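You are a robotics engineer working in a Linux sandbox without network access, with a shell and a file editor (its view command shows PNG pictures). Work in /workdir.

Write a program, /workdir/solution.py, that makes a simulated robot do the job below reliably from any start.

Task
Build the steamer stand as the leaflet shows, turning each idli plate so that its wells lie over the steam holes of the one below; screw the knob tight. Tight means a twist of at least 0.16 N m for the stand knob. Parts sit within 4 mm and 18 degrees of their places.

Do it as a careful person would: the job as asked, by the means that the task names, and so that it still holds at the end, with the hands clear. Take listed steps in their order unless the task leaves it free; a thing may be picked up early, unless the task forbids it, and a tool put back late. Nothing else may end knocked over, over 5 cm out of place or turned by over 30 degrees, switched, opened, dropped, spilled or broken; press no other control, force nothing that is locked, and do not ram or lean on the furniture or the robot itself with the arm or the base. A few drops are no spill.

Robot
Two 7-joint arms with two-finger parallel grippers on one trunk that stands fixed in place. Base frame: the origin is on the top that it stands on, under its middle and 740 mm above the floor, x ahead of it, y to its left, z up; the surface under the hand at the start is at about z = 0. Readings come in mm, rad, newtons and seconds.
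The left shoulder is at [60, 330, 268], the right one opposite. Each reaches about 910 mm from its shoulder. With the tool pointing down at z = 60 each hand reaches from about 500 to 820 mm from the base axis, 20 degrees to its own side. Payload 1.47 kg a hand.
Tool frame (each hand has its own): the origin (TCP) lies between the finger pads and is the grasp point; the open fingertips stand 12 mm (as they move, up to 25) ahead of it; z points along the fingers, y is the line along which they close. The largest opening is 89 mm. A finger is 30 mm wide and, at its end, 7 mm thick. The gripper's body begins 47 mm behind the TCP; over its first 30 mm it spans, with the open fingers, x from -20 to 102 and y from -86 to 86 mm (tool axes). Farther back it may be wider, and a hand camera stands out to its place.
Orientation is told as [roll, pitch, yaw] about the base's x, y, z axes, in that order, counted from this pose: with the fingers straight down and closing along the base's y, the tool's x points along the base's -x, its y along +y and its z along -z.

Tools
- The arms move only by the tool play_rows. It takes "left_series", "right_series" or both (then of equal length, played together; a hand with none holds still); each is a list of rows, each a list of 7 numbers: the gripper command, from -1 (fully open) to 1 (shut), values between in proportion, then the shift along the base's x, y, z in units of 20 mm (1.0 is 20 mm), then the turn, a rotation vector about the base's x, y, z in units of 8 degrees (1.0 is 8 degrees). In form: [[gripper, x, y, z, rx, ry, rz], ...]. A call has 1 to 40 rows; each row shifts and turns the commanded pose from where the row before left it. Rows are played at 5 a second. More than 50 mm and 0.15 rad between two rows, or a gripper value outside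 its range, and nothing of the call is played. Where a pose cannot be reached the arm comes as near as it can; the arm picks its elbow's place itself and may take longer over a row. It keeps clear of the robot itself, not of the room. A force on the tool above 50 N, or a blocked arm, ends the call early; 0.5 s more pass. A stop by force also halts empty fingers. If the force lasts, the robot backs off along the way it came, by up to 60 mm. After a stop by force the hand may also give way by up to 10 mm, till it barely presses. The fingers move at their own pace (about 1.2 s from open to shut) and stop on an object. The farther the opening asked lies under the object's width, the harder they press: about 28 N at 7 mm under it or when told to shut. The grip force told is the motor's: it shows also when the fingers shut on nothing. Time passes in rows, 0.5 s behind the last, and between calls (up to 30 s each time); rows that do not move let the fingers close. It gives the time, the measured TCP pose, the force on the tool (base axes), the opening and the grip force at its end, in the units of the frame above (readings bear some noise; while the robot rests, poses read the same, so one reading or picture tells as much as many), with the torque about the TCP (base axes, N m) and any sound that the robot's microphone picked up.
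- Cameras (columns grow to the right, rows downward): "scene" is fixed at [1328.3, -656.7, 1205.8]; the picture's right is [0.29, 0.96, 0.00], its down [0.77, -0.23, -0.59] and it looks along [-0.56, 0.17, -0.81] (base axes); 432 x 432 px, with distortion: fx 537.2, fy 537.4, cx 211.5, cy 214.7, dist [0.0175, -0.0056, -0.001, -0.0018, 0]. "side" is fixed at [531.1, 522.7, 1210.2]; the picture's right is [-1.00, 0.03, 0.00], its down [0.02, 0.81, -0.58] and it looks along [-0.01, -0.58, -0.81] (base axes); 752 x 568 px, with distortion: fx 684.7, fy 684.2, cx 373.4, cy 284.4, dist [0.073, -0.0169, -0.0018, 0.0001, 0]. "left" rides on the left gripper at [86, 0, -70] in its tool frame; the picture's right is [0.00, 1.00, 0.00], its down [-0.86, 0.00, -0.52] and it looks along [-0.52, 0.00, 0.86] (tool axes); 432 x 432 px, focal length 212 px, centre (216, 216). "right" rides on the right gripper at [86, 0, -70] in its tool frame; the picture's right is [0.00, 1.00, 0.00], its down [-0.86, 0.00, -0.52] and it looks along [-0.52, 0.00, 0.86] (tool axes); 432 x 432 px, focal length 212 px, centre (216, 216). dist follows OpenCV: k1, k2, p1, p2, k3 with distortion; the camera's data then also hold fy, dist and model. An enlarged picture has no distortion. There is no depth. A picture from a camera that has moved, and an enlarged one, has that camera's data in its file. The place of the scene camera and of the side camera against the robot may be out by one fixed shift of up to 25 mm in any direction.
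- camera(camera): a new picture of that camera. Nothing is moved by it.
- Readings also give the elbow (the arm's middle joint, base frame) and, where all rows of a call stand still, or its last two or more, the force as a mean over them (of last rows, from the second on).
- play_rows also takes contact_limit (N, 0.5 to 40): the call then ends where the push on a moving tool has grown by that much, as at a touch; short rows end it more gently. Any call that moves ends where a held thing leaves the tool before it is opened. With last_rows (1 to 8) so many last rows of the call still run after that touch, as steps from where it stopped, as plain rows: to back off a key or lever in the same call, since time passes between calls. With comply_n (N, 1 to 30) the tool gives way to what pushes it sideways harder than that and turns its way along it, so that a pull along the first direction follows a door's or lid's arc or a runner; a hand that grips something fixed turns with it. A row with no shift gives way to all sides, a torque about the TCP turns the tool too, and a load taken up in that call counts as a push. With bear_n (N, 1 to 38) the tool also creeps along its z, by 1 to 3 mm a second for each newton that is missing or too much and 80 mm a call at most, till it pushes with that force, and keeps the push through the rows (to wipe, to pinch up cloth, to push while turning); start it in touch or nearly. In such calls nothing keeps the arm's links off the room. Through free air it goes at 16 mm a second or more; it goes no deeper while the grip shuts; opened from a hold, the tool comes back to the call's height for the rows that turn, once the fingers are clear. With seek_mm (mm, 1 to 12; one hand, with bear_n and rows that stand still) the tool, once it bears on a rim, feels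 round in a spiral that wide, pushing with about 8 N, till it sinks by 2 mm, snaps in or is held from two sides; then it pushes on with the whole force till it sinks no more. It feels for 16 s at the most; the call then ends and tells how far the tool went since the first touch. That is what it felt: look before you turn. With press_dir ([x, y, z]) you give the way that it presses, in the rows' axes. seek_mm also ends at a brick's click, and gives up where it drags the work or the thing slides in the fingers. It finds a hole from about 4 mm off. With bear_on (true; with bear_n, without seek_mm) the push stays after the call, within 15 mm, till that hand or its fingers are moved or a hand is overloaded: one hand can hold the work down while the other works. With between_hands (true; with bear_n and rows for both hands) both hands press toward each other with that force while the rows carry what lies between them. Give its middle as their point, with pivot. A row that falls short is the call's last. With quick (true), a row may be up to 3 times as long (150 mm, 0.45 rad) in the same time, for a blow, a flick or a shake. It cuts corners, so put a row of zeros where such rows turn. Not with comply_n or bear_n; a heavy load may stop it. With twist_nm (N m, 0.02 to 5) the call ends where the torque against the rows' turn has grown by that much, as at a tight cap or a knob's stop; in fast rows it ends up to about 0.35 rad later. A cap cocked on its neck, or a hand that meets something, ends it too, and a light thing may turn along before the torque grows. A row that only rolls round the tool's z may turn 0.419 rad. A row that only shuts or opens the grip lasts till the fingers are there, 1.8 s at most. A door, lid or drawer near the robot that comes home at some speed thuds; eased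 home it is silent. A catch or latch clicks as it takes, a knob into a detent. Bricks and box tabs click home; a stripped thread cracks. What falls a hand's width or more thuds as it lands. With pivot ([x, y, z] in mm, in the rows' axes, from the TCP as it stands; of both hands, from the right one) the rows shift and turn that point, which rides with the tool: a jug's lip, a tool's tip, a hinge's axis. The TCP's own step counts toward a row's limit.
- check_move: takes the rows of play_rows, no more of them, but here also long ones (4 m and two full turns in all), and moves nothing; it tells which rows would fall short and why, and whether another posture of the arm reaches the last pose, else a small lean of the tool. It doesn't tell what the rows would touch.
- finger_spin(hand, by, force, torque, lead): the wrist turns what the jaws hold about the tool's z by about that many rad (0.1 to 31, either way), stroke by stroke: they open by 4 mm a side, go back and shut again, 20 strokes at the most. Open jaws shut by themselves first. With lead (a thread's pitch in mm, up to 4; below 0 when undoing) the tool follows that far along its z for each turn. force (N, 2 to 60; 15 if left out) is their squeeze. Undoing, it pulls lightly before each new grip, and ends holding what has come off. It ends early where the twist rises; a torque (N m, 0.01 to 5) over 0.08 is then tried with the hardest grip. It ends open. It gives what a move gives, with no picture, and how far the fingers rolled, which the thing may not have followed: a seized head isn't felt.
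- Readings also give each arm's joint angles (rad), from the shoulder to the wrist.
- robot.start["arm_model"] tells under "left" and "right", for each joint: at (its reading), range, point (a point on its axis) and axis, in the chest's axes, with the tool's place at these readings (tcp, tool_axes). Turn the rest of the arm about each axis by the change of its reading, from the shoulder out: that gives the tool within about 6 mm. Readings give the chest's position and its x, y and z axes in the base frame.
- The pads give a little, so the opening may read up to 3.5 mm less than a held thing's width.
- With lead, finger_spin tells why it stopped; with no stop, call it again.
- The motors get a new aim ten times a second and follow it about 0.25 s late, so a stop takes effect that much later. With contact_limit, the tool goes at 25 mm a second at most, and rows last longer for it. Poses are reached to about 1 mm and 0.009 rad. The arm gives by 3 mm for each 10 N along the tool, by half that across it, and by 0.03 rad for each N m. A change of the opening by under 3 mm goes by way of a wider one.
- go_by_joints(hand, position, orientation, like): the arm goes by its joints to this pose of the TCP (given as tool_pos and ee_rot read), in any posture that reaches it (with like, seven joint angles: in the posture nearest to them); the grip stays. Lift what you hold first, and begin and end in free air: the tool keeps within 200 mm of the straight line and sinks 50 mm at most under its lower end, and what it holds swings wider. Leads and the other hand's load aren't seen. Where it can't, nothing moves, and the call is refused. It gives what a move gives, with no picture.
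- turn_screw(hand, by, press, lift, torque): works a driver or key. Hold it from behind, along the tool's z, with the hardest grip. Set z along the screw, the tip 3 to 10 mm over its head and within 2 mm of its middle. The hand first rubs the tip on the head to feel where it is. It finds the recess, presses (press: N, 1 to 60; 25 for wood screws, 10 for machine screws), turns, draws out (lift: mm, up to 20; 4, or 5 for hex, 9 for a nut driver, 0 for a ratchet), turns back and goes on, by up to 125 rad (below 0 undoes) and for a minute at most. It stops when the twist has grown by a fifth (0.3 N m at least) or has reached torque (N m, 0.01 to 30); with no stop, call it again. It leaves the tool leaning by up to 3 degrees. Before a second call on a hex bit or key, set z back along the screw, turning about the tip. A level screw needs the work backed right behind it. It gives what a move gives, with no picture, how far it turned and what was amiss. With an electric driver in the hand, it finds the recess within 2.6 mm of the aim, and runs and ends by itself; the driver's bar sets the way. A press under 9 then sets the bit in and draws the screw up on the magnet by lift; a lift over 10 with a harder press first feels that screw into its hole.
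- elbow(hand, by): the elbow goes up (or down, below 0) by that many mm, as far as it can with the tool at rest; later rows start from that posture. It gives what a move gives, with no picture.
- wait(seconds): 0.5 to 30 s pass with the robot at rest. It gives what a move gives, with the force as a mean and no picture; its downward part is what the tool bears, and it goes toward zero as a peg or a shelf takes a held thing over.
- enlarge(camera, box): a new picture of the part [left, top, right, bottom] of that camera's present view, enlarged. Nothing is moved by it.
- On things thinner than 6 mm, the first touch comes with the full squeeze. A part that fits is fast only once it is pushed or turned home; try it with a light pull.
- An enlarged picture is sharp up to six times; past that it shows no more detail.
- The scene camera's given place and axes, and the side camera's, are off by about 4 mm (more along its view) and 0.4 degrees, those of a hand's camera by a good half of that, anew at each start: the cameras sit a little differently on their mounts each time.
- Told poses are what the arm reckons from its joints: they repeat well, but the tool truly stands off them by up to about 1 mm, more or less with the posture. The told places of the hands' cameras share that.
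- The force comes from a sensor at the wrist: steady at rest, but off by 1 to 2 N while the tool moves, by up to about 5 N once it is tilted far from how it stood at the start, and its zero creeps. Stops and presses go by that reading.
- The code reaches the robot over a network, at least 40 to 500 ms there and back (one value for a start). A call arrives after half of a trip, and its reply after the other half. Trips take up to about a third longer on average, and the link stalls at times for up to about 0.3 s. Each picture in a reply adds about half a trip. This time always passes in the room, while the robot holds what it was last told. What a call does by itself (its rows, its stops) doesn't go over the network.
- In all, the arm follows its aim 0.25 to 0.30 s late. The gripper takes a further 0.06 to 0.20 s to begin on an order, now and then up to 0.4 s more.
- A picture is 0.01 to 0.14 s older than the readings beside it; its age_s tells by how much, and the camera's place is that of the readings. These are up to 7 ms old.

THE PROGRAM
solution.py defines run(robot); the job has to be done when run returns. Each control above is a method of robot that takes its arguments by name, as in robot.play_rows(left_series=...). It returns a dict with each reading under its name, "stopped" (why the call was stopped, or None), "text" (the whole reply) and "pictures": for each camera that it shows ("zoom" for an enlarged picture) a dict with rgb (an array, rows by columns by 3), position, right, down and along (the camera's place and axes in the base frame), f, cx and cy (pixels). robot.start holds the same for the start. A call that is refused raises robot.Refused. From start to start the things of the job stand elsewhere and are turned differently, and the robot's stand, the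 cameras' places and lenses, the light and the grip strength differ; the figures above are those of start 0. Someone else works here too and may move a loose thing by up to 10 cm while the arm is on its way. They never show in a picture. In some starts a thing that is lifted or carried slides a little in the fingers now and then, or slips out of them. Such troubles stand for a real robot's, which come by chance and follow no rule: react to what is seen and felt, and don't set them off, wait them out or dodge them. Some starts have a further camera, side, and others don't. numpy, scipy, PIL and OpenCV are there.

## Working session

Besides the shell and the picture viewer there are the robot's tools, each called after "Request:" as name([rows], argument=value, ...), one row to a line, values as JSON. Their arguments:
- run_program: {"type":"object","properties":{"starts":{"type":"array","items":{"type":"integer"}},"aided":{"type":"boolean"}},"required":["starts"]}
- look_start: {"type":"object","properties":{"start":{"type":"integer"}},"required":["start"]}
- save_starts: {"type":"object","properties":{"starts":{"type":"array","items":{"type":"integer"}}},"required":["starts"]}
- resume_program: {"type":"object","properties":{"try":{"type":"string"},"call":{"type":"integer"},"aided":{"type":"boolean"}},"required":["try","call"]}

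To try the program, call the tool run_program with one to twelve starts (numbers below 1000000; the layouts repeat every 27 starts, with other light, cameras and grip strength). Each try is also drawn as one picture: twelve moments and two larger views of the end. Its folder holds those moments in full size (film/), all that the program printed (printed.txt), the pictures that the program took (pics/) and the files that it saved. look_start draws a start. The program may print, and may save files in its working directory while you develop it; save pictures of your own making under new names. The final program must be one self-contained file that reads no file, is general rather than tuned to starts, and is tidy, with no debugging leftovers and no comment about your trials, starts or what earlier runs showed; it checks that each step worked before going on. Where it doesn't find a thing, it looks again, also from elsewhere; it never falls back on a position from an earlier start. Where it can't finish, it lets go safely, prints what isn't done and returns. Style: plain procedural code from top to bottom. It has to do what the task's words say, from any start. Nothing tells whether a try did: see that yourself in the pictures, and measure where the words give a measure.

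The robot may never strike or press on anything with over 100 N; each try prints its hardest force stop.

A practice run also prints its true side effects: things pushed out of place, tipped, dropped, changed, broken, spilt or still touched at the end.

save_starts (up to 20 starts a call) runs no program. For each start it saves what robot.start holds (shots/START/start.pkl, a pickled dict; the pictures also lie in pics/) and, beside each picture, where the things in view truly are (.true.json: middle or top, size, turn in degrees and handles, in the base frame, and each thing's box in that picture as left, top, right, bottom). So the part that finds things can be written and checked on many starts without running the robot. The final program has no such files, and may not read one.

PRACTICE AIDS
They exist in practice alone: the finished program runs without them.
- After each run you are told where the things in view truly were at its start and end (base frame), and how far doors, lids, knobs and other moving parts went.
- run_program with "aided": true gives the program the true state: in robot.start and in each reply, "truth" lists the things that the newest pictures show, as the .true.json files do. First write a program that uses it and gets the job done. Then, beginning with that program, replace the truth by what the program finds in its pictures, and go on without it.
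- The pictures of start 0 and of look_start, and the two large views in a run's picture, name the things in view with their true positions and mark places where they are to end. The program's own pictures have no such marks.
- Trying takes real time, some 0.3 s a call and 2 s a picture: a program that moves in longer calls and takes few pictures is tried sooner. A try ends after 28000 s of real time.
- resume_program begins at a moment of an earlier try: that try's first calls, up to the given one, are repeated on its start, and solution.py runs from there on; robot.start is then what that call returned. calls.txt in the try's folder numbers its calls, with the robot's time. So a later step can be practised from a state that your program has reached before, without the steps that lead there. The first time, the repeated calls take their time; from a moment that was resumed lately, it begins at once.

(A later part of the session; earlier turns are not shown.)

Request:
run_program(starts=[172,165,167,171,173,175,177,178,180,182,184,185])

```text
start 172: the program ran to its end; ended at 767 s after 489 calls; force stops 0; side effects: none; picture: runs/021_start172/film.png
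truly, at the start (base frame, mm): steamer stand middle [550.0, -265.0, 107.0], turned 139.0 degrees; dhokla pan middle [863.0, -444.0, 23.0], turned 12.0 degrees; short spacer middle [731.0, -260.0, 19.0], turned -86.0 degrees; dhokla pan middle [727.0, -625.0, 23.0], turned 59.0 degrees; long spacer middle [643.0, -168.0, 13.0], turned 124.0 degrees; idli plate middle [567.0, -486.0, 24.0], turned 135.0 degrees; long spacer middle [533.0, -100.0, 25.0], turned -63.0 degrees; idli plate middle [347.0, -233.0, 24.0], turned 143.0 degrees; long spacer middle [582.0, -159.0, 13.0], turned -91.0 degrees; idli plate middle [227.0, -87.0, 24.0], turned -130.0 degrees; long spacer middle [525.0, 13.0, 8.0], turned 144.0 degrees; idli plate middle [387.0, 33.0, 24.0], turned 139.0 degrees; short spacer middle [490.0, -120.0, 19.0], turned -77.0 degrees; stand knob middle [489.0, -396.0, 13.0], turned -34.0 degrees; steamer stand leaflet middle [335.0, -566.0, 133.0], turned 143.0 degrees; plate board middle [348.0, -86.0, 6.0], turned 135.0 degrees
truly, at the end (base frame, mm): steamer stand middle [554.0, -263.0, 107.0], turned 137.0 degrees; dhokla pan middle [555.0, -263.0, 61.0], turned 9.0 degrees; short spacer middle [555.0, -263.0, 193.0], turned -98.0 degrees; dhokla pan middle [555.0, -264.0, 25.0], turned 58.0 degrees; long spacer middle [555.0, -263.0, 113.0], turned 100.0 degrees; idli plate middle [555.0, -263.0, 98.0], turned 132.0 degrees; long spacer middle [555.0, -263.0, 142.0], turned -57.0 degrees; idli plate middle [555.0, -263.0, 183.0], turned -167.0 degrees; long spacer middle [555.0, -264.0, 85.0], turned -92.0 degrees; idli plate middle [555.0, -263.0, 155.0], turned -107.0 degrees; long spacer middle [555.0, -263.0, 170.0], turned 72.0 degrees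; idli plate middle [555.0, -263.0, 126.0], turned -167.0 degrees; short spacer middle [555.0, -263.0, 43.0], turned -79.0 degrees; stand knob middle [554.0, -263.0, 214.0], turned -131.0 degrees; plate board middle [348.0, -86.0, 6.0], turned 135.0 degrees; steamer stand leaflet middle [335.0, -566.0, 133.0], turned 143.0 degrees
The knob is tight, at 0.29 N m.
The steamer stand is built.
22survey 178fetch 181take 187measur 192survey
clock 767.3 calls 489 cpu 39

start 165: the program ran to its end; ended at 736 s after 450 calls; force stops 0; side effects: none; picture: runs/021_start165/film.png
truly, at the start (base frame, mm): steamer stand middle [537.0, -359.0, 107.0], turned 139.0 degrees; dhokla pan middle [869.0, -524.0, 23.0], turned 109.0 degrees; short spacer middle [801.0, -342.0, 7.0], turned 169.0 degrees; dhokla pan middle [780.0, -700.0, 23.0], turned -50.0 degrees; long spacer middle [617.0, -286.0, 13.0], turned 48.0 degrees; idli plate middle [586.0, -548.0, 24.0], turned 147.0 degrees; long spacer middle [676.0, -415.0, 25.0], turned 54.0 degrees; idli plate middle [328.0, -276.0, 24.0], turned -177.0 degrees; long spacer middle [415.0, -435.0, 13.0], turned 79.0 degrees; idli plate middle [135.0, -178.0, 23.0], turned 115.0 degrees; long spacer middle [669.0, -215.0, 13.0], turned -179.0 degrees; idli plate middle [313.0, -7.0, 24.0], turned 55.0 degrees; short spacer middle [565.0, -111.0, 7.0], turned 158.0 degrees; stand knob middle [456.0, -176.0, 25.0], turned -58.0 degrees; steamer stand leaflet middle [305.0, -635.0, 133.0], turned 135.0 degrees; plate board middle [333.0, -156.0, 6.0], turned 133.0 degrees
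truly, at the end (base frame, mm): steamer stand middle [540.0, -360.0, 107.0], turned 110.0 degrees; dhokla pan middle [540.0, -361.0, 61.0], turned 79.0 degrees; short spacer middle [539.0, -360.0, 193.0], turned 135.0 degrees; dhokla pan middle [540.0, -360.0, 25.0], turned -77.0 degrees; long spacer middle [540.0, -360.0, 85.0], turned 22.0 degrees; idli plate middle [539.0, -360.0, 126.0], turned 92.0 degrees; long spacer middle [539.0, -360.0, 142.0], turned 17.0 degrees; idli plate middle [539.0, -361.0, 155.0], turned 152.0 degrees; long spacer middle [539.0, -361.0, 113.0], turned 14.0 degrees; idli plate middle [539.0, -361.0, 183.0], turned 91.0 degrees; long spacer middle [539.0, -361.0, 170.0], turned 144.0 degrees; idli plate middle [539.0, -361.0, 98.0], turned 32.0 degrees; short spacer middle [540.0, -360.0, 43.0], turned 122.0 degrees; stand knob middle [540.0, -360.0, 214.0], turned -4.0 degrees; plate board middle [333.0, -156.0, 6.0], turned 133.0 degrees
192 refused go_by_joints it found no way there; nothing moved
193 refused go_by_joints it found no way there; nothing moved
The knob is tight, at 0.24 N m.
The steamer stand is built.
22survey
clock 735.7 calls 450 cpu 35

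start 167: the program ran to its end; ended at 1125 s after 690 calls; force stops 0; side effects: none; picture: runs/021_start167/film.png
truly, at the start (base frame, mm): steamer stand middle [485.0, -334.0, 107.0], turned 131.0 degrees; dhokla pan middle [843.0, -555.0, 23.0], turned -46.0 degrees; short spacer middle [618.0, -295.0, 7.0], turned -2.0 degrees; dhokla pan middle [714.0, -706.0, 23.0], turned 110.0 degrees; long spacer middle [735.0, -412.0, 25.0], turned -21.0 degrees; idli plate middle [588.0, -533.0, 24.0], turned 145.0 degrees; long spacer middle [442.0, -460.0, 13.0], turned 93.0 degrees; idli plate middle [364.0, -229.0, 24.0], turned -127.0 degrees; long spacer middle [547.0, -214.0, 13.0], turned 115.0 degrees; idli plate middle [136.0, -171.0, 22.0], turned 65.0 degrees; long spacer middle [509.0, -51.0, 8.0], turned 134.0 degrees; idli plate middle [293.0, -9.0, 24.0], turned 56.0 degrees; short spacer middle [371.0, -89.0, 19.0], turned 162.0 degrees; stand knob middle [638.0, -411.0, 25.0], turned 98.0 degrees; steamer stand leaflet middle [343.0, -657.0, 133.0], turned 131.0 degrees; plate board middle [328.0, -142.0, 6.0], turned 135.0 degrees
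truly, at the end (base frame, mm): steamer stand middle [494.0, -336.0, 107.0], turned 98.0 degrees; dhokla pan middle [494.0, -336.0, 61.0], turned -80.0 degrees; short spacer middle [494.0, -336.0, 43.0], turned -29.0 degrees; dhokla pan middle [494.0, -336.0, 25.0], turned 78.0 degrees; long spacer middle [493.0, -336.0, 170.0], turned -49.0 degrees; idli plate middle [494.0, -336.0, 126.0], turned 132.0 degrees; idli plate middle [494.0, -336.0, 98.0], turned -169.0 degrees; long spacer middle [494.0, -335.0, 85.0], turned 72.0 degrees; idli plate middle [494.0, -336.0, 183.0], turned 11.0 degrees; long spacer middle [494.0, -336.0, 142.0], turned 117.0 degrees; idli plate middle [494.0, -336.0, 155.0], turned 72.0 degrees; short spacer middle [494.0, -336.0, 193.0], turned 132.0 degrees; stand knob middle [494.0, -336.0, 214.0], turned 102.0 degrees; plate board middle [328.0, -142.0, 6.0], turned 135.0 degrees
The knob is tight, at 0.24 N m.
The steamer stand is built.
22survey 276fetch 279take 285measur 290survey 462thread 472thread 482thread 492thread 579thread 589thread 599thread 609thread
clock 1124.5 calls 690 cpu 68

start 171: the program ran to its end; ended at 719 s after 476 calls; force stops 0; side effects: none; picture: runs/021_start171/film.png
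truly, at the start (base frame, mm): steamer stand middle [488.0, -297.0, 107.0], turned -153.0 degrees; dhokla pan middle [890.0, -514.0, 23.0], turned -52.0 degrees; short spacer middle [759.0, -399.0, 19.0], turned 162.0 degrees; dhokla pan middle [739.0, -663.0, 23.0], turned -75.0 degrees; long spacer middle [552.0, -192.0, 13.0], turned -65.0 degrees; idli plate middle [600.0, -502.0, 24.0], turned -173.0 degrees; long spacer middle [697.0, -168.0, 13.0], turned 153.0 degrees; idli plate middle [263.0, -196.0, 24.0], turned -52.0 degrees; long spacer middle [525.0, -81.0, 25.0], turned -43.0 degrees; idli plate middle [159.0, -53.0, 24.0], turned -138.0 degrees; long spacer middle [621.0, -163.0, 13.0], turned 5.0 degrees; idli plate middle [375.0, 50.0, 24.0], turned 127.0 degrees; short spacer middle [649.0, -250.0, 7.0], turned 143.0 degrees; stand knob middle [740.0, -219.0, 13.0], turned 27.0 degrees; steamer stand leaflet middle [323.0, -556.0, 133.0], turned 139.0 degrees; plate board middle [314.0, -78.0, 6.0], turned 130.0 degrees
truly, at the end (base frame, mm): steamer stand middle [491.0, -297.0, 107.0], turned -156.0 degrees; dhokla pan middle [491.0, -296.0, 61.0], turned -55.0 degrees; short spacer middle [491.0, -296.0, 193.0], turned 147.0 degrees; dhokla pan middle [491.0, -297.0, 25.0], turned -78.0 degrees; long spacer middle [491.0, -296.0, 85.0], turned -74.0 degrees; idli plate middle [490.0, -296.0, 98.0], turned 177.0 degrees; long spacer middle [490.0, -296.0, 170.0], turned 163.0 degrees; idli plate middle [491.0, -296.0, 183.0], turned -3.0 degrees; long spacer middle [491.0, -296.0, 142.0], turned -35.0 degrees; idli plate middle [490.0, -296.0, 155.0], turned 177.0 degrees; long spacer middle [491.0, -296.0, 113.0], turned -4.0 degrees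; idli plate middle [491.0, -297.0, 126.0], turned 117.0 degrees; short spacer middle [491.0, -297.0, 43.0], turned 133.0 degrees; stand knob middle [491.0, -297.0, 214.0], turned 37.0 degrees; steamer stand leaflet middle [323.0, -556.0, 133.0], turned 139.0 degrees; plate board middle [314.0, -78.0, 6.0], turned 130.0 degrees
The knob is tight, at 0.28 N m.
The steamer stand is built.
22survey
clock 719.1 calls 476 cpu 36

start 173: the program ran to its end; ended at 662 s after 447 calls; force stops 0; side effects: none; picture: runs/021_start173/film.png
truly, at the start (base frame, mm): steamer stand middle [514.0, -307.0, 107.0], turned 132.0 degrees; dhokla pan middle [876.0, -436.0, 23.0], turned 18.0 degrees; short spacer middle [697.0, -359.0, 19.0], turned -41.0 degrees; dhokla pan middle [691.0, -678.0, 22.0], turned 147.0 degrees; long spacer middle [411.0, -395.0, 13.0], turned -109.0 degrees; idli plate middle [598.0, -463.0, 24.0], turned 145.0 degrees; long spacer middle [582.0, -66.0, 13.0], turned 118.0 degrees; idli plate middle [343.0, -209.0, 24.0], turned -175.0 degrees; long spacer middle [650.0, -346.0, 25.0], turned 79.0 degrees; idli plate middle [142.0, -104.0, 24.0], turned 169.0 degrees; long spacer middle [512.0, -13.0, 13.0], turned -129.0 degrees; idli plate middle [394.0, 26.0, 24.0], turned 135.0 degrees; short spacer middle [653.0, -260.0, 7.0], turned -166.0 degrees; stand knob middle [587.0, -143.0, 13.0], turned -106.0 degrees; steamer stand leaflet middle [301.0, -563.0, 133.0], turned 142.0 degrees; plate board middle [343.0, -88.0, 6.0], turned 135.0 degrees
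truly, at the end (base frame, mm): steamer stand middle [519.0, -306.0, 107.0], turned 130.0 degrees; dhokla pan middle [519.0, -305.0, 61.0], turned 16.0 degrees; short spacer middle [518.0, -306.0, 193.0], turned -51.0 degrees; dhokla pan middle [519.0, -306.0, 25.0], turned 146.0 degrees; long spacer middle [519.0, -305.0, 85.0], turned -134.0 degrees; idli plate middle [519.0, -306.0, 98.0], turned 148.0 degrees; long spacer middle [519.0, -305.0, 142.0], turned 117.0 degrees; idli plate middle [519.0, -305.0, 155.0], turned 148.0 degrees; long spacer middle [519.0, -305.0, 113.0], turned 69.0 degrees; idli plate middle [519.0, -306.0, 183.0], turned -152.0 degrees; long spacer middle [519.0, -305.0, 170.0], turned -123.0 degrees; idli plate middle [519.0, -305.0, 126.0], turned 88.0 degrees; short spacer middle [519.0, -305.0, 43.0], turned 170.0 degrees; stand knob middle [519.0, -306.0, 214.0], turned -19.0 degrees; plate board middle [343.0, -88.0, 6.0], turned 135.0 degrees; steamer stand leaflet middle [301.0, -563.0, 133.0], turned 142.0 degrees
The knob is tight, at 0.24 N m.
The steamer stand is built.
22survey
clock 662.2 calls 447 cpu 31

start 175: the program ran to its end; ended at 760 s after 474 calls; force stops 0; side effects: none; picture: runs/021_start175/film.png
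truly, at the start (base frame, mm): steamer stand middle [520.0, -357.0, 107.0], turned 135.0 degrees; dhokla pan middle [891.0, -521.0, 23.0], turned 123.0 degrees; short spacer middle [666.0, -225.0, 7.0], turned 78.0 degrees; dhokla pan middle [706.0, -743.0, 22.0], turned 15.0 degrees; long spacer middle [702.0, -441.0, 25.0], turned 5.0 degrees; idli plate middle [602.0, -531.0, 24.0], turned 147.0 degrees; long spacer middle [605.0, -185.0, 13.0], turned 166.0 degrees; idli plate middle [316.0, -305.0, 24.0], turned 37.0 degrees; long spacer middle [627.0, -392.0, 25.0], turned 57.0 degrees; idli plate middle [223.0, -159.0, 24.0], turned -130.0 degrees; long spacer middle [591.0, -304.0, 13.0], turned 49.0 degrees; idli plate middle [311.0, 18.0, 23.0], turned 4.0 degrees; short spacer middle [424.0, -390.0, 7.0], turned -133.0 degrees; stand knob middle [712.0, -312.0, 25.0], turned 24.0 degrees; plate board middle [343.0, -159.0, 6.0], turned 135.0 degrees; steamer stand leaflet middle [305.0, -626.0, 133.0], turned 147.0 degrees
truly, at the end (base frame, mm): steamer stand middle [519.0, -358.0, 107.0], turned 134.0 degrees; dhokla pan middle [519.0, -359.0, 61.0], turned 123.0 degrees; short spacer middle [519.0, -358.0, 193.0], turned 89.0 degrees; dhokla pan middle [519.0, -358.0, 25.0], turned 16.0 degrees; long spacer middle [520.0, -358.0, 170.0], turned -3.0 degrees; idli plate middle [519.0, -358.0, 98.0], turned 149.0 degrees; long spacer middle [519.0, -359.0, 142.0], turned 165.0 degrees; idli plate middle [519.0, -358.0, 155.0], turned 30.0 degrees; long spacer middle [520.0, -358.0, 113.0], turned 49.0 degrees; idli plate middle [519.0, -358.0, 183.0], turned -150.0 degrees; long spacer middle [519.0, -358.0, 85.0], turned 44.0 degrees; idli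 plate middle [519.0, -359.0, 126.0], turned -31.0 degrees; short spacer middle [519.0, -358.0, 43.0], turned -127.0 degrees; stand knob middle [519.0, -358.0, 214.0], turned 111.0 degrees; plate board middle [343.0, -159.0, 6.0], turned 135.0 degrees
The knob is tight, at 0.27 N m.
The steamer stand is built.
22survey 337fetch 341take 347measur 352survey
clock 759.8 calls 474 cpu 35

start 177: the program ran to its end; ended at 815 s after 457 calls; force stops 0; side effects: none; picture: runs/021_start177/film.png
truly, at the start (base frame, mm): steamer stand middle [507.0, -293.0, 107.0], turned 124.0 degrees; dhokla pan middle [814.0, -550.0, 23.0], turned 162.0 degrees; short spacer middle [651.0, -306.0, 19.0], turned 76.0 degrees; dhokla pan middle [707.0, -704.0, 23.0], turned -137.0 degrees; long spacer middle [536.0, -95.0, 13.0], turned 150.0 degrees; idli plate middle [605.0, -457.0, 24.0], turned 123.0 degrees; long spacer middle [595.0, -203.0, 13.0], turned 90.0 degrees; idli plate middle [281.0, -248.0, 24.0], turned 36.0 degrees; long spacer middle [648.0, -190.0, 13.0], turned 19.0 degrees; idli plate middle [108.0, -149.0, 23.0], turned 102.0 degrees; long spacer middle [407.0, -105.0, 25.0], turned -177.0 degrees; idli plate middle [257.0, -20.0, 24.0], turned -146.0 degrees; short spacer middle [388.0, -353.0, 7.0], turned -63.0 degrees; stand knob middle [462.0, -93.0, 25.0], turned 87.0 degrees; steamer stand leaflet middle [281.0, -521.0, 133.0], turned 135.0 degrees; plate board middle [308.0, -124.0, 6.0], turned 135.0 degrees
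truly, at the end (base frame, mm): steamer stand middle [507.0, -291.0, 107.0], turned 121.0 degrees; dhokla pan middle [508.0, -291.0, 61.0], turned 156.0 degrees; short spacer middle [507.0, -291.0, 193.0], turned 71.0 degrees; dhokla pan middle [507.0, -291.0, 25.0], turned -139.0 degrees; long spacer middle [507.0, -290.0, 170.0], turned 163.0 degrees; idli plate middle [507.0, -290.0, 98.0], turned 116.0 degrees; long spacer middle [507.0, -290.0, 85.0], turned 86.0 degrees; idli plate middle [507.0, -291.0, 155.0], turned -4.0 degrees; long spacer middle [507.0, -290.0, 113.0], turned 13.0 degrees; idli plate middle [507.0, -290.0, 183.0], turned 57.0 degrees; long spacer middle [507.0, -291.0, 142.0], turned 172.0 degrees; idli plate middle [507.0, -290.0, 126.0], turned 176.0 degrees; short spacer middle [507.0, -291.0, 43.0], turned -63.0 degrees; stand knob middle [507.0, -291.0, 214.0], turned -54.0 degrees; plate board middle [308.0, -124.0, 6.0], turned 135.0 degrees; steamer stand leaflet middle [281.0, -521.0, 133.0], turned 135.0 degrees
The knob is tight, at 0.24 N m.
The steamer stand is built.
22survey 375thread
clock 814.8 calls 457 cpu 32

start 178: the program ran to its end; ended at 786 s after 450 calls; force stops 0; side effects: none; picture: runs/021_start178/film.png
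truly, at the start (base frame, mm): steamer stand middle [551.0, -327.0, 107.0], turned 140.0 degrees; dhokla pan middle [880.0, -519.0, 23.0], turned 28.0 degrees; short spacer middle [776.0, -344.0, 7.0], turned 153.0 degrees; dhokla pan middle [739.0, -709.0, 23.0], turned -156.0 degrees; long spacer middle [677.0, -417.0, 25.0], turned -178.0 degrees; idli plate middle [598.0, -534.0, 24.0], turned 145.0 degrees; long spacer middle [588.0, -227.0, 13.0], turned -49.0 degrees; idli plate middle [343.0, -279.0, 24.0], turned -175.0 degrees; long spacer middle [475.0, -116.0, 25.0], turned 135.0 degrees; idli plate middle [150.0, -198.0, 21.0], turned 32.0 degrees; long spacer middle [296.0, -140.0, 25.0], turned -159.0 degrees; idli plate middle [328.0, -20.0, 24.0], turned -34.0 degrees; short spacer middle [724.0, -287.0, 7.0], turned -148.0 degrees; stand knob middle [445.0, -455.0, 13.0], turned -54.0 degrees; steamer stand leaflet middle [345.0, -599.0, 133.0], turned 131.0 degrees; plate board middle [343.0, -159.0, 6.0], turned 135.0 degrees
truly, at the end (base frame, mm): steamer stand middle [555.0, -327.0, 107.0], turned 136.0 degrees; dhokla pan middle [556.0, -327.0, 61.0], turned 22.0 degrees; short spacer middle [556.0, -327.0, 193.0], turned 141.0 degrees; dhokla pan middle [556.0, -327.0, 25.0], turned -160.0 degrees; long spacer middle [555.0, -326.0, 113.0], turned -173.0 degrees; idli plate middle [556.0, -326.0, 126.0], turned 143.0 degrees; long spacer middle [556.0, -326.0, 85.0], turned -49.0 degrees; idli plate middle [555.0, -327.0, 155.0], turned -158.0 degrees; long spacer middle [555.0, -326.0, 142.0], turned 133.0 degrees; idli plate middle [556.0, -327.0, 183.0], turned 9.0 degrees; long spacer middle [556.0, -327.0, 170.0], turned -166.0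 degrees; idli plate middle [556.0, -327.0, 98.0], turned -38.0 degrees; short spacer middle [556.0, -327.0, 43.0], turned -155.0 degrees; stand knob middle [555.0, -327.0, 214.0], turned 171.0 degrees; plate board middle [343.0, -159.0, 6.0], turned 135.0 degrees
The knob is tight, at 0.27 N m.
The steamer stand is built.
22survey
clock 786.1 calls 450 cpu 32

start 180: the program ran to its end; ended at 775 s after 456 calls; force stops 0; side effects: none; picture: runs/021_start180/film.png
truly, at the start (base frame, mm): steamer stand middle [593.0, -302.0, 107.0], turned 137.0 degrees; dhokla pan middle [911.0, -436.0, 23.0], turned 67.0 degrees; short spacer middle [640.0, -189.0, 7.0], turned -65.0 degrees; dhokla pan middle [760.0, -633.0, 23.0], turned 148.0 degrees; long spacer middle [739.0, -385.0, 25.0], turned -29.0 degrees; idli plate middle [664.0, -463.0, 24.0], turned 146.0 degrees; long spacer middle [484.0, -320.0, 13.0], turned -126.0 degrees; idli plate middle [414.0, -209.0, 24.0], turned -175.0 degrees; long spacer middle [587.0, -167.0, 13.0], turned 127.0 degrees; idli plate middle [293.0, -88.0, 24.0], turned -130.0 degrees; long spacer middle [684.0, -249.0, 13.0], turned 20.0 degrees; idli plate middle [456.0, 45.0, 24.0], turned 61.0 degrees; short spacer middle [736.0, -187.0, 7.0], turned -26.0 degrees; stand knob middle [592.0, -74.0, 25.0], turned -123.0 degrees; steamer stand leaflet middle [382.0, -544.0, 133.0], turned 130.0 degrees; plate board middle [414.0, -88.0, 6.0], turned 135.0 degrees
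truly, at the end (base frame, mm): steamer stand middle [598.0, -302.0, 107.0], turned 133.0 degrees; dhokla pan middle [599.0, -303.0, 61.0], turned 62.0 degrees; short spacer middle [599.0, -302.0, 43.0], turned -78.0 degrees; dhokla pan middle [599.0, -302.0, 25.0], turned 143.0 degrees; long spacer middle [599.0, -303.0, 170.0], turned -34.0 degrees; idli plate middle [599.0, -303.0, 126.0], turned 116.0 degrees; long spacer middle [599.0, -303.0, 113.0], turned -137.0 degrees; idli plate middle [599.0, -303.0, 155.0], turned 176.0 degrees; long spacer middle [599.0, -302.0, 142.0], turned 114.0 degrees; idli plate middle [599.0, -303.0, 183.0], turned -124.0 degrees; long spacer middle [599.0, -302.0, 85.0], turned 7.0 degrees; idli plate middle [599.0, -302.0, 98.0], turned 56.0 degrees; short spacer middle [599.0, -303.0, 193.0], turned -34.0 degrees; stand knob middle [598.0, -302.0, 214.0], turned -131.0 degrees; plate board middle [414.0, -88.0, 6.0], turned 135.0 degrees; steamer stand leaflet middle [382.0, -544.0, 133.0], turned 130.0 degrees
The knob is tight, at 0.27 N m.
The steamer stand is built.
22survey
clock 774.5 calls 456 cpu 33

start 182: the program ran to its end; ended at 786 s after 521 calls; force stops 0; side effects: none; picture: runs/021_start182/film.png
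truly, at the start (base frame, mm): steamer stand middle [512.0, -363.0, 107.0], turned -34.0 degrees; dhokla pan middle [862.0, -633.0, 22.0], turned 107.0 degrees; short spacer middle [650.0, -382.0, 19.0], turned 164.0 degrees; dhokla pan middle [656.0, -715.0, 23.0], turned 113.0 degrees; long spacer middle [807.0, -356.0, 13.0], turned 134.0 degrees; idli plate middle [571.0, -547.0, 24.0], turned 141.0 degrees; long spacer middle [748.0, -298.0, 13.0], turned -9.0 degrees; idli plate middle [334.0, -304.0, 24.0], turned -44.0 degrees; long spacer middle [478.0, -476.0, 13.0], turned -63.0 degrees; idli plate middle [176.0, -209.0, 24.0], turned 161.0 degrees; long spacer middle [690.0, -237.0, 13.0], turned -107.0 degrees; idli plate middle [287.0, 28.0, 23.0], turned 154.0 degrees; short spacer middle [591.0, -213.0, 7.0], turned -89.0 degrees; stand knob middle [399.0, -212.0, 25.0], turned -68.0 degrees; steamer stand leaflet middle [271.0, -598.0, 133.0], turned 135.0 degrees; plate board middle [326.0, -153.0, 6.0], turned 138.0 degrees
truly, at the end (base frame, mm): steamer stand middle [515.0, -360.0, 107.0], turned -38.0 degrees; dhokla pan middle [515.0, -361.0, 61.0], turned 104.0 degrees; short spacer middle [515.0, -360.0, 43.0], turned 160.0 degrees; dhokla pan middle [515.0, -360.0, 25.0], turned 110.0 degrees; long spacer middle [515.0, -360.0, 170.0], turned 119.0 degrees; idli plate middle [515.0, -360.0, 98.0], turned 132.0 degrees; long spacer middle [515.0, -361.0, 142.0], turned -19.0 degrees; idli plate middle [515.0, -360.0, 155.0], turned 12.0 degrees; long spacer middle [515.0, -360.0, 85.0], turned -28.0 degrees; idli plate middle [515.0, -360.0, 183.0], turned -168.0 degrees; long spacer middle [515.0, -360.0, 113.0], turned -117.0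 degrees; idli plate middle [515.0, -360.0, 126.0], turned -168.0 degrees; short spacer middle [515.0, -360.0, 193.0], turned -100.0 degrees; stand knob middle [515.0, -360.0, 214.0], turned 26.0 degrees; plate board middle [326.0, -153.0, 6.0], turned 138.0 degrees
The knob is tight, at 0.28 N m.
The steamer stand is built.
22survey 299fetch 302take 308measur 313survey
clock 786.2 calls 521 cpu 48

start 184: the program ran to its end; ended at 826 s after 494 calls; force stops 0; side effects: none; picture: runs/021_start184/film.png
truly, at the start (base frame, mm): steamer stand middle [511.0, -313.0, 107.0], turned 143.0 degrees; dhokla pan middle [890.0, -553.0, 20.0], turned -161.0 degrees; short spacer middle [717.0, -337.0, 19.0], turned -131.0 degrees; dhokla pan middle [731.0, -678.0, 23.0], turned -60.0 degrees; long spacer middle [647.0, -228.0, 13.0], turned -14.0 degrees; idli plate middle [559.0, -528.0, 24.0], turned 26.0 degrees; long spacer middle [752.0, -451.0, 25.0], turned -143.0 degrees; idli plate middle [312.0, -243.0, 24.0], turned -174.0 degrees; long spacer middle [374.0, -361.0, 13.0], turned -97.0 degrees; idli plate middle [190.0, -125.0, 24.0], turned -129.0 degrees; long spacer middle [675.0, -282.0, 25.0], turned 132.0 degrees; idli plate middle [320.0, 32.0, 24.0], turned 129.0 degrees; short spacer middle [612.0, -347.0, 19.0], turned 58.0 degrees; stand knob middle [455.0, -68.0, 25.0], turned -135.0 degrees; pan board middle [685.0, -506.0, 6.0], turned 137.0 degrees; plate board middle [310.0, -123.0, 6.0], turned 136.0 degrees
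truly, at the end (base frame, mm): steamer stand middle [512.0, -314.0, 107.0], turned 139.0 degrees; dhokla pan middle [512.0, -314.0, 61.0], turned -165.0 degrees; short spacer middle [512.0, -314.0, 193.0], turned -144.0 degrees; dhokla pan middle [513.0, -314.0, 25.0], turned -65.0 degrees; long spacer middle [513.0, -314.0, 113.0], turned -2.0 degrees; idli plate middle [511.0, -314.0, 98.0], turned 27.0 degrees; long spacer middle [511.0, -314.0, 170.0], turned -159.0 degrees; idli plate middle [511.0, -314.0, 126.0], turned -154.0 degrees; long spacer middle [512.0, -315.0, 85.0], turned -108.0 degrees; idli plate middle [512.0, -315.0, 155.0], turned -94.0 degrees; long spacer middle [512.0, -315.0, 142.0], turned 121.0 degrees; idli plate middle [512.0, -313.0, 183.0], turned 84.0 degrees; short spacer middle [513.0, -313.0, 43.0], turned 49.0 degrees; stand knob middle [512.0, -314.0, 214.0], turned -70.0 degrees; plate board middle [310.0, -123.0, 6.0], turned 136.0 degrees
The knob is tight, at 0.25 N m.
The steamer stand is built.
22survey 157fetch 160take 166measur 170survey
clock 826.3 calls 494 cpu 41

start 185: the program ran to its end; ended at 893 s after 520 calls; force stops 0; side effects: none; picture: runs/021_start185/film.png
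truly, at the start (base frame, mm): steamer stand middle [537.0, -374.0, 107.0], turned -45.0 degrees; dhokla pan middle [865.0, -528.0, 23.0], turned 131.0 degrees; short spacer middle [788.0, -322.0, 19.0], turned -150.0 degrees; dhokla pan middle [774.0, -693.0, 23.0], turned -54.0 degrees; long spacer middle [773.0, -247.0, 13.0], turned -31.0 degrees; idli plate middle [632.0, -549.0, 24.0], turned 61.0 degrees; long spacer middle [578.0, -170.0, 13.0], turned -172.0 degrees; idli plate middle [378.0, -284.0, 24.0], turned -175.0 degrees; long spacer middle [548.0, -49.0, 13.0], turned 162.0 degrees; idli plate middle [229.0, -122.0, 24.0], turned -45.0 degrees; long spacer middle [434.0, -89.0, 25.0], turned 147.0 degrees; idli plate middle [407.0, 35.0, 24.0], turned -133.0 degrees; short spacer middle [563.0, -267.0, 7.0], turned -97.0 degrees; stand knob middle [699.0, -271.0, 13.0], turned -142.0 degrees; steamer stand leaflet middle [356.0, -574.0, 133.0], turned 133.0 degrees; plate board middle [378.0, -124.0, 6.0], turned 135.0 degrees
truly, at the end (base frame, mm): steamer stand middle [540.0, -375.0, 107.0], turned -48.0 degrees; dhokla pan middle [540.0, -375.0, 61.0], turned 126.0 degrees; short spacer middle [539.0, -375.0, 193.0], turned -147.0 degrees; dhokla pan middle [540.0, -375.0, 25.0], turned -56.0 degrees; long spacer middle [539.0, -375.0, 142.0], turned -49.0 degrees; idli plate middle [539.0, -375.0, 98.0], turned 56.0 degrees; long spacer middle [539.0, -374.0, 113.0], turned 179.0 degrees; idli plate middle [539.0, -374.0, 155.0], turned 177.0 degrees; long spacer middle [539.0, -375.0, 170.0], turned 147.0 degrees; idli plate middle [539.0, -375.0, 183.0], turned -3.0 degrees; long spacer middle [539.0, -375.0, 85.0], turned 152.0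 degrees; idli plate middle [540.0, -375.0, 126.0], turned 116.0 degrees; short spacer middle [540.0, -374.0, 43.0], turned -94.0 degrees; stand knob middle [540.0, -375.0, 214.0], turned -62.0 degrees; plate board middle [378.0, -124.0, 6.0], turned 135.0 degrees; steamer stand leaflet middle [356.0, -574.0, 133.0], turned 133.0 degrees
The knob is tight, at 0.26 N m.
The steamer stand is built.
22survey 220thread 265set_do
clock 892.6 calls 520 cpu 40
```

```bash
cd /workdir/dev && python st.py 21; cat lg.py tr.py pics.py
```

```text
165 maxF 2.5@401 [] gap 2.4
167 maxF 3.9@267 [] gap 1.9
171 maxF 2.6@451 [] gap 2.6
172 maxF 4.7@346 [] gap 2.3
173 maxF 3.0@313 [] gap 1.8
175 maxF 2.7@114 [] gap 1.8
177 maxF 2.2@121 [] gap 2.1
178 maxF 2.2@407 [] gap 2.3
180 maxF 3.0@406 [] gap 2.0
182 maxF 3.1@373 [] gap 2.0
184 maxF 2.6@454 [] gap 2.2
185 maxF 4.3@285 [] gap 2.2
again idli 52 med 0.76 0.40(167:225) 0.61(173:207) 0.64(167:373)
again knob 12 med 0.75 0.38(182:436) 0.68(167:567) 0.72(178:363)
again long 50 med 0.76 0.49(175:187) 0.54(175:290) 0.61(182:357)
again pan 24 med 0.77 0.69(178:105) 0.70(182:121) 0.71(171:138)
again short 25 med 0.85 0.69(175:364) 0.72(178:337) 0.74(177:336)
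held idli 148 med 0.76 0.43(185:220) 0.52(185:267) 0.62(175:223)
held knob 46 med 0.60 0.41(182:452) 0.47(178:379) 0.49(182:448)
held long 152 med 0.74 0.55(175:142) 0.60(175:296) 0.61(165:200)
held pan 72 med 0.66 0.53(180:118) 0.55(173:111) 0.56(175:117)
held short 72 med 0.77 0.58(175:91) 0.59(172:86) 0.60(185:422)
rod 342 med 0.78 0.50(175:96) 0.58(172:337) 0.58(184:145)
seat idli 51 med 0.74 0.00(185:274) 0.00(185:277) 0.00(185:280)
seat knob 12 med 0.69 0.63(178:384) 0.66(180:393) 0.67(172:426)
seat long 49 med 0.73 0.00(172:243) 0.61(175:312) 0.62(182:222)
seat pan 24 med 0.75 0.66(171:110) 0.68(182:144) 0.69(171:160)
seat short 24 med 0.74 0.66(178:359) 0.69(175:388) 0.70(173:360)
sightknob 48 med 0.64 0.59(171:475) 0.59(180:455) 0.60(180:455)
from tv import *
import glob,os
exec(open('p2.py').read()+open('p3.py').read()+(open('p4.py').read() if os.path.exists('p4.py') else ''))
class Log:
    def __init__(s,d):
        s.dir=d; s.name=d.split('start')[-1]; o=pickle.load(open(d+'/log.pkl','rb')); s.log,s.start,s.end=o['log'],o['start'],o['job']
        s.calls={e['n']:e for e in s.log if e['t']=='call'}
    def fns(s,*names): return [e for e in s.log if e['t']=='fn' and e['name'] in names]
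    def job(s,e):
        j=pickle.loads(pickle.dumps(e['job'] if 'job' in e else e)); st=s.first(); j.update(arm=arm_of(st),lens=st['pictures']['right']); return j
    def first(s):
        if not hasattr(s,'_f'): s._f=s.start if min(s.calls)==1 else next(l.start for l in (Log(d) for d in sorted(glob.glob('../runs/*_start'+s.name)) if os.path.exists(d+'/log.pkl')) if min(l.calls)==1)
        return s._f
    def state(s,n): return s.job([e for e in s.log if 'job' in e and e['n']<=n][-1])
    def pic(s,n):
        p=dict(s.calls[n]['pic']); p['rgb']=cv2.imdecode(p['png'],1); return p
    def view(s,v):
        n=v if isinstance(v,int) else v['id']; j=s.state(n)
        j['opening']=[e['out']['right_opening'] for k,e in s.calls.items() if k<=n and 'right_opening' in e['out']][-1]
        w=view_of(j,s.pic(n)); w['id']=n
        return w if isinstance(v,int) else {**w,**v}
    def truth(s,n=None):
        T={}
        for k,e in s.calls.items():
            if n is None or k==n:
                for t in e['out'].get('truth') or []: T[(t['name'],tuple(np.round(np.array(t['centre'])/8)))]=t
        return [dict(t,kind=KN[t['name']],c=np.array(t['centre'],float)) for t in T.values() if t['name'] in KN]
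def logs(run,only=None): return [Log(d) for d in sorted(glob.glob(f'../runs/{run:03d}_start*'),key=lambda d:int(d.split('start')[-1])) if os.path.exists(d+'/log.pkl') and (not only or int(d.split('start')[-1]) in only)]
def label(im,t): cv2.putText(im,t,(2,11),0,.38,(255,255,0)); return im
def tilt_of(t): return float(np.degrees(np.arccos(np.clip(t['rot'][2,2],-1,1))))
from lg import *
# tr.py run start from to : trace of calls
L=logs(int(sys.argv[1]),[int(sys.argv[2])])[0]; a,b=int(sys.argv[3]),int(sys.argv[4]); calls=len(sys.argv)<6
f1=lambda v:'('+','.join(f'{x:.1f}' for x in v)+')'
for e in L.log:
    if not a<=e['n']<=b: continue
    if e['t']=='fn':
        if e['name'] in('fitted','travel','find_parts') or (e['name'] in('disc_in','small_part_in') and not calls): continue
        o=e.get('out')
        if isinstance(o,dict) and 'score' in o: o=f"{o['kind']} {f1(o['pos'])} tilt {tilt_of(o):.0f} s{o['score']:.2f}"
        elif isinstance(o,dict) and 'cost' in o: o=f"{o['thing']['kind']} {f1(o['thing']['pos'])} cost {o['cost']:.0f} open {o['opening']:.0f} lean {np.degrees(np.arccos(min(1,-o['pose'][1][2,2]))):.0f}"
        elif isinstance(o,tuple): o=str(o[0])[:40]
        elif isinstance(o,list): o=str(o[0])[:20]
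        print(' ',e['n'],e['name'],str(o)[:100],f"cpu{e.get('cpu',0):.0f}" if e.get('cpu',0)>2 else '')
    elif calls:
        o=e['out']
        if 'right_tool_pos' not in o: print(e['n'],e['name']); continue
        kw={k:v for k,v in e['kw'].items() if k not in('right_series','left_series','position','like','orientation','hand','pivot')}
        h=[l for l in o['text'].split('\n') if 'heard' in l]
        print(e['n'],f"{e['clock']:.0f}s",e['name'][:4],len(e['kw'].get('right_series',[])) or '',*[f'{k[:7]}={v}' for k,v in kw.items()],f1(o['right_tool_pos']),'F'+f1(o['right_force']),*(['T',o['right_ft_torque'][2],'j7',o['right_joint angles'][6]] if 'twist_nm' in kw or o['right_opening']>40 and o['right_tool_pos'][2]<260 else []),'o',o['right_opening'],str(o['stopped'] or '')[:60],*h)
from lg import *
# pics.py run start n n n ...
L=logs(int(sys.argv[1]),[int(sys.argv[2])])[0]
ims=[label(L.pic(int(n))['rgb'].copy(),n) for n in sys.argv[3:]]
save(tile(ims,min(3,len(ims))),'a')
```

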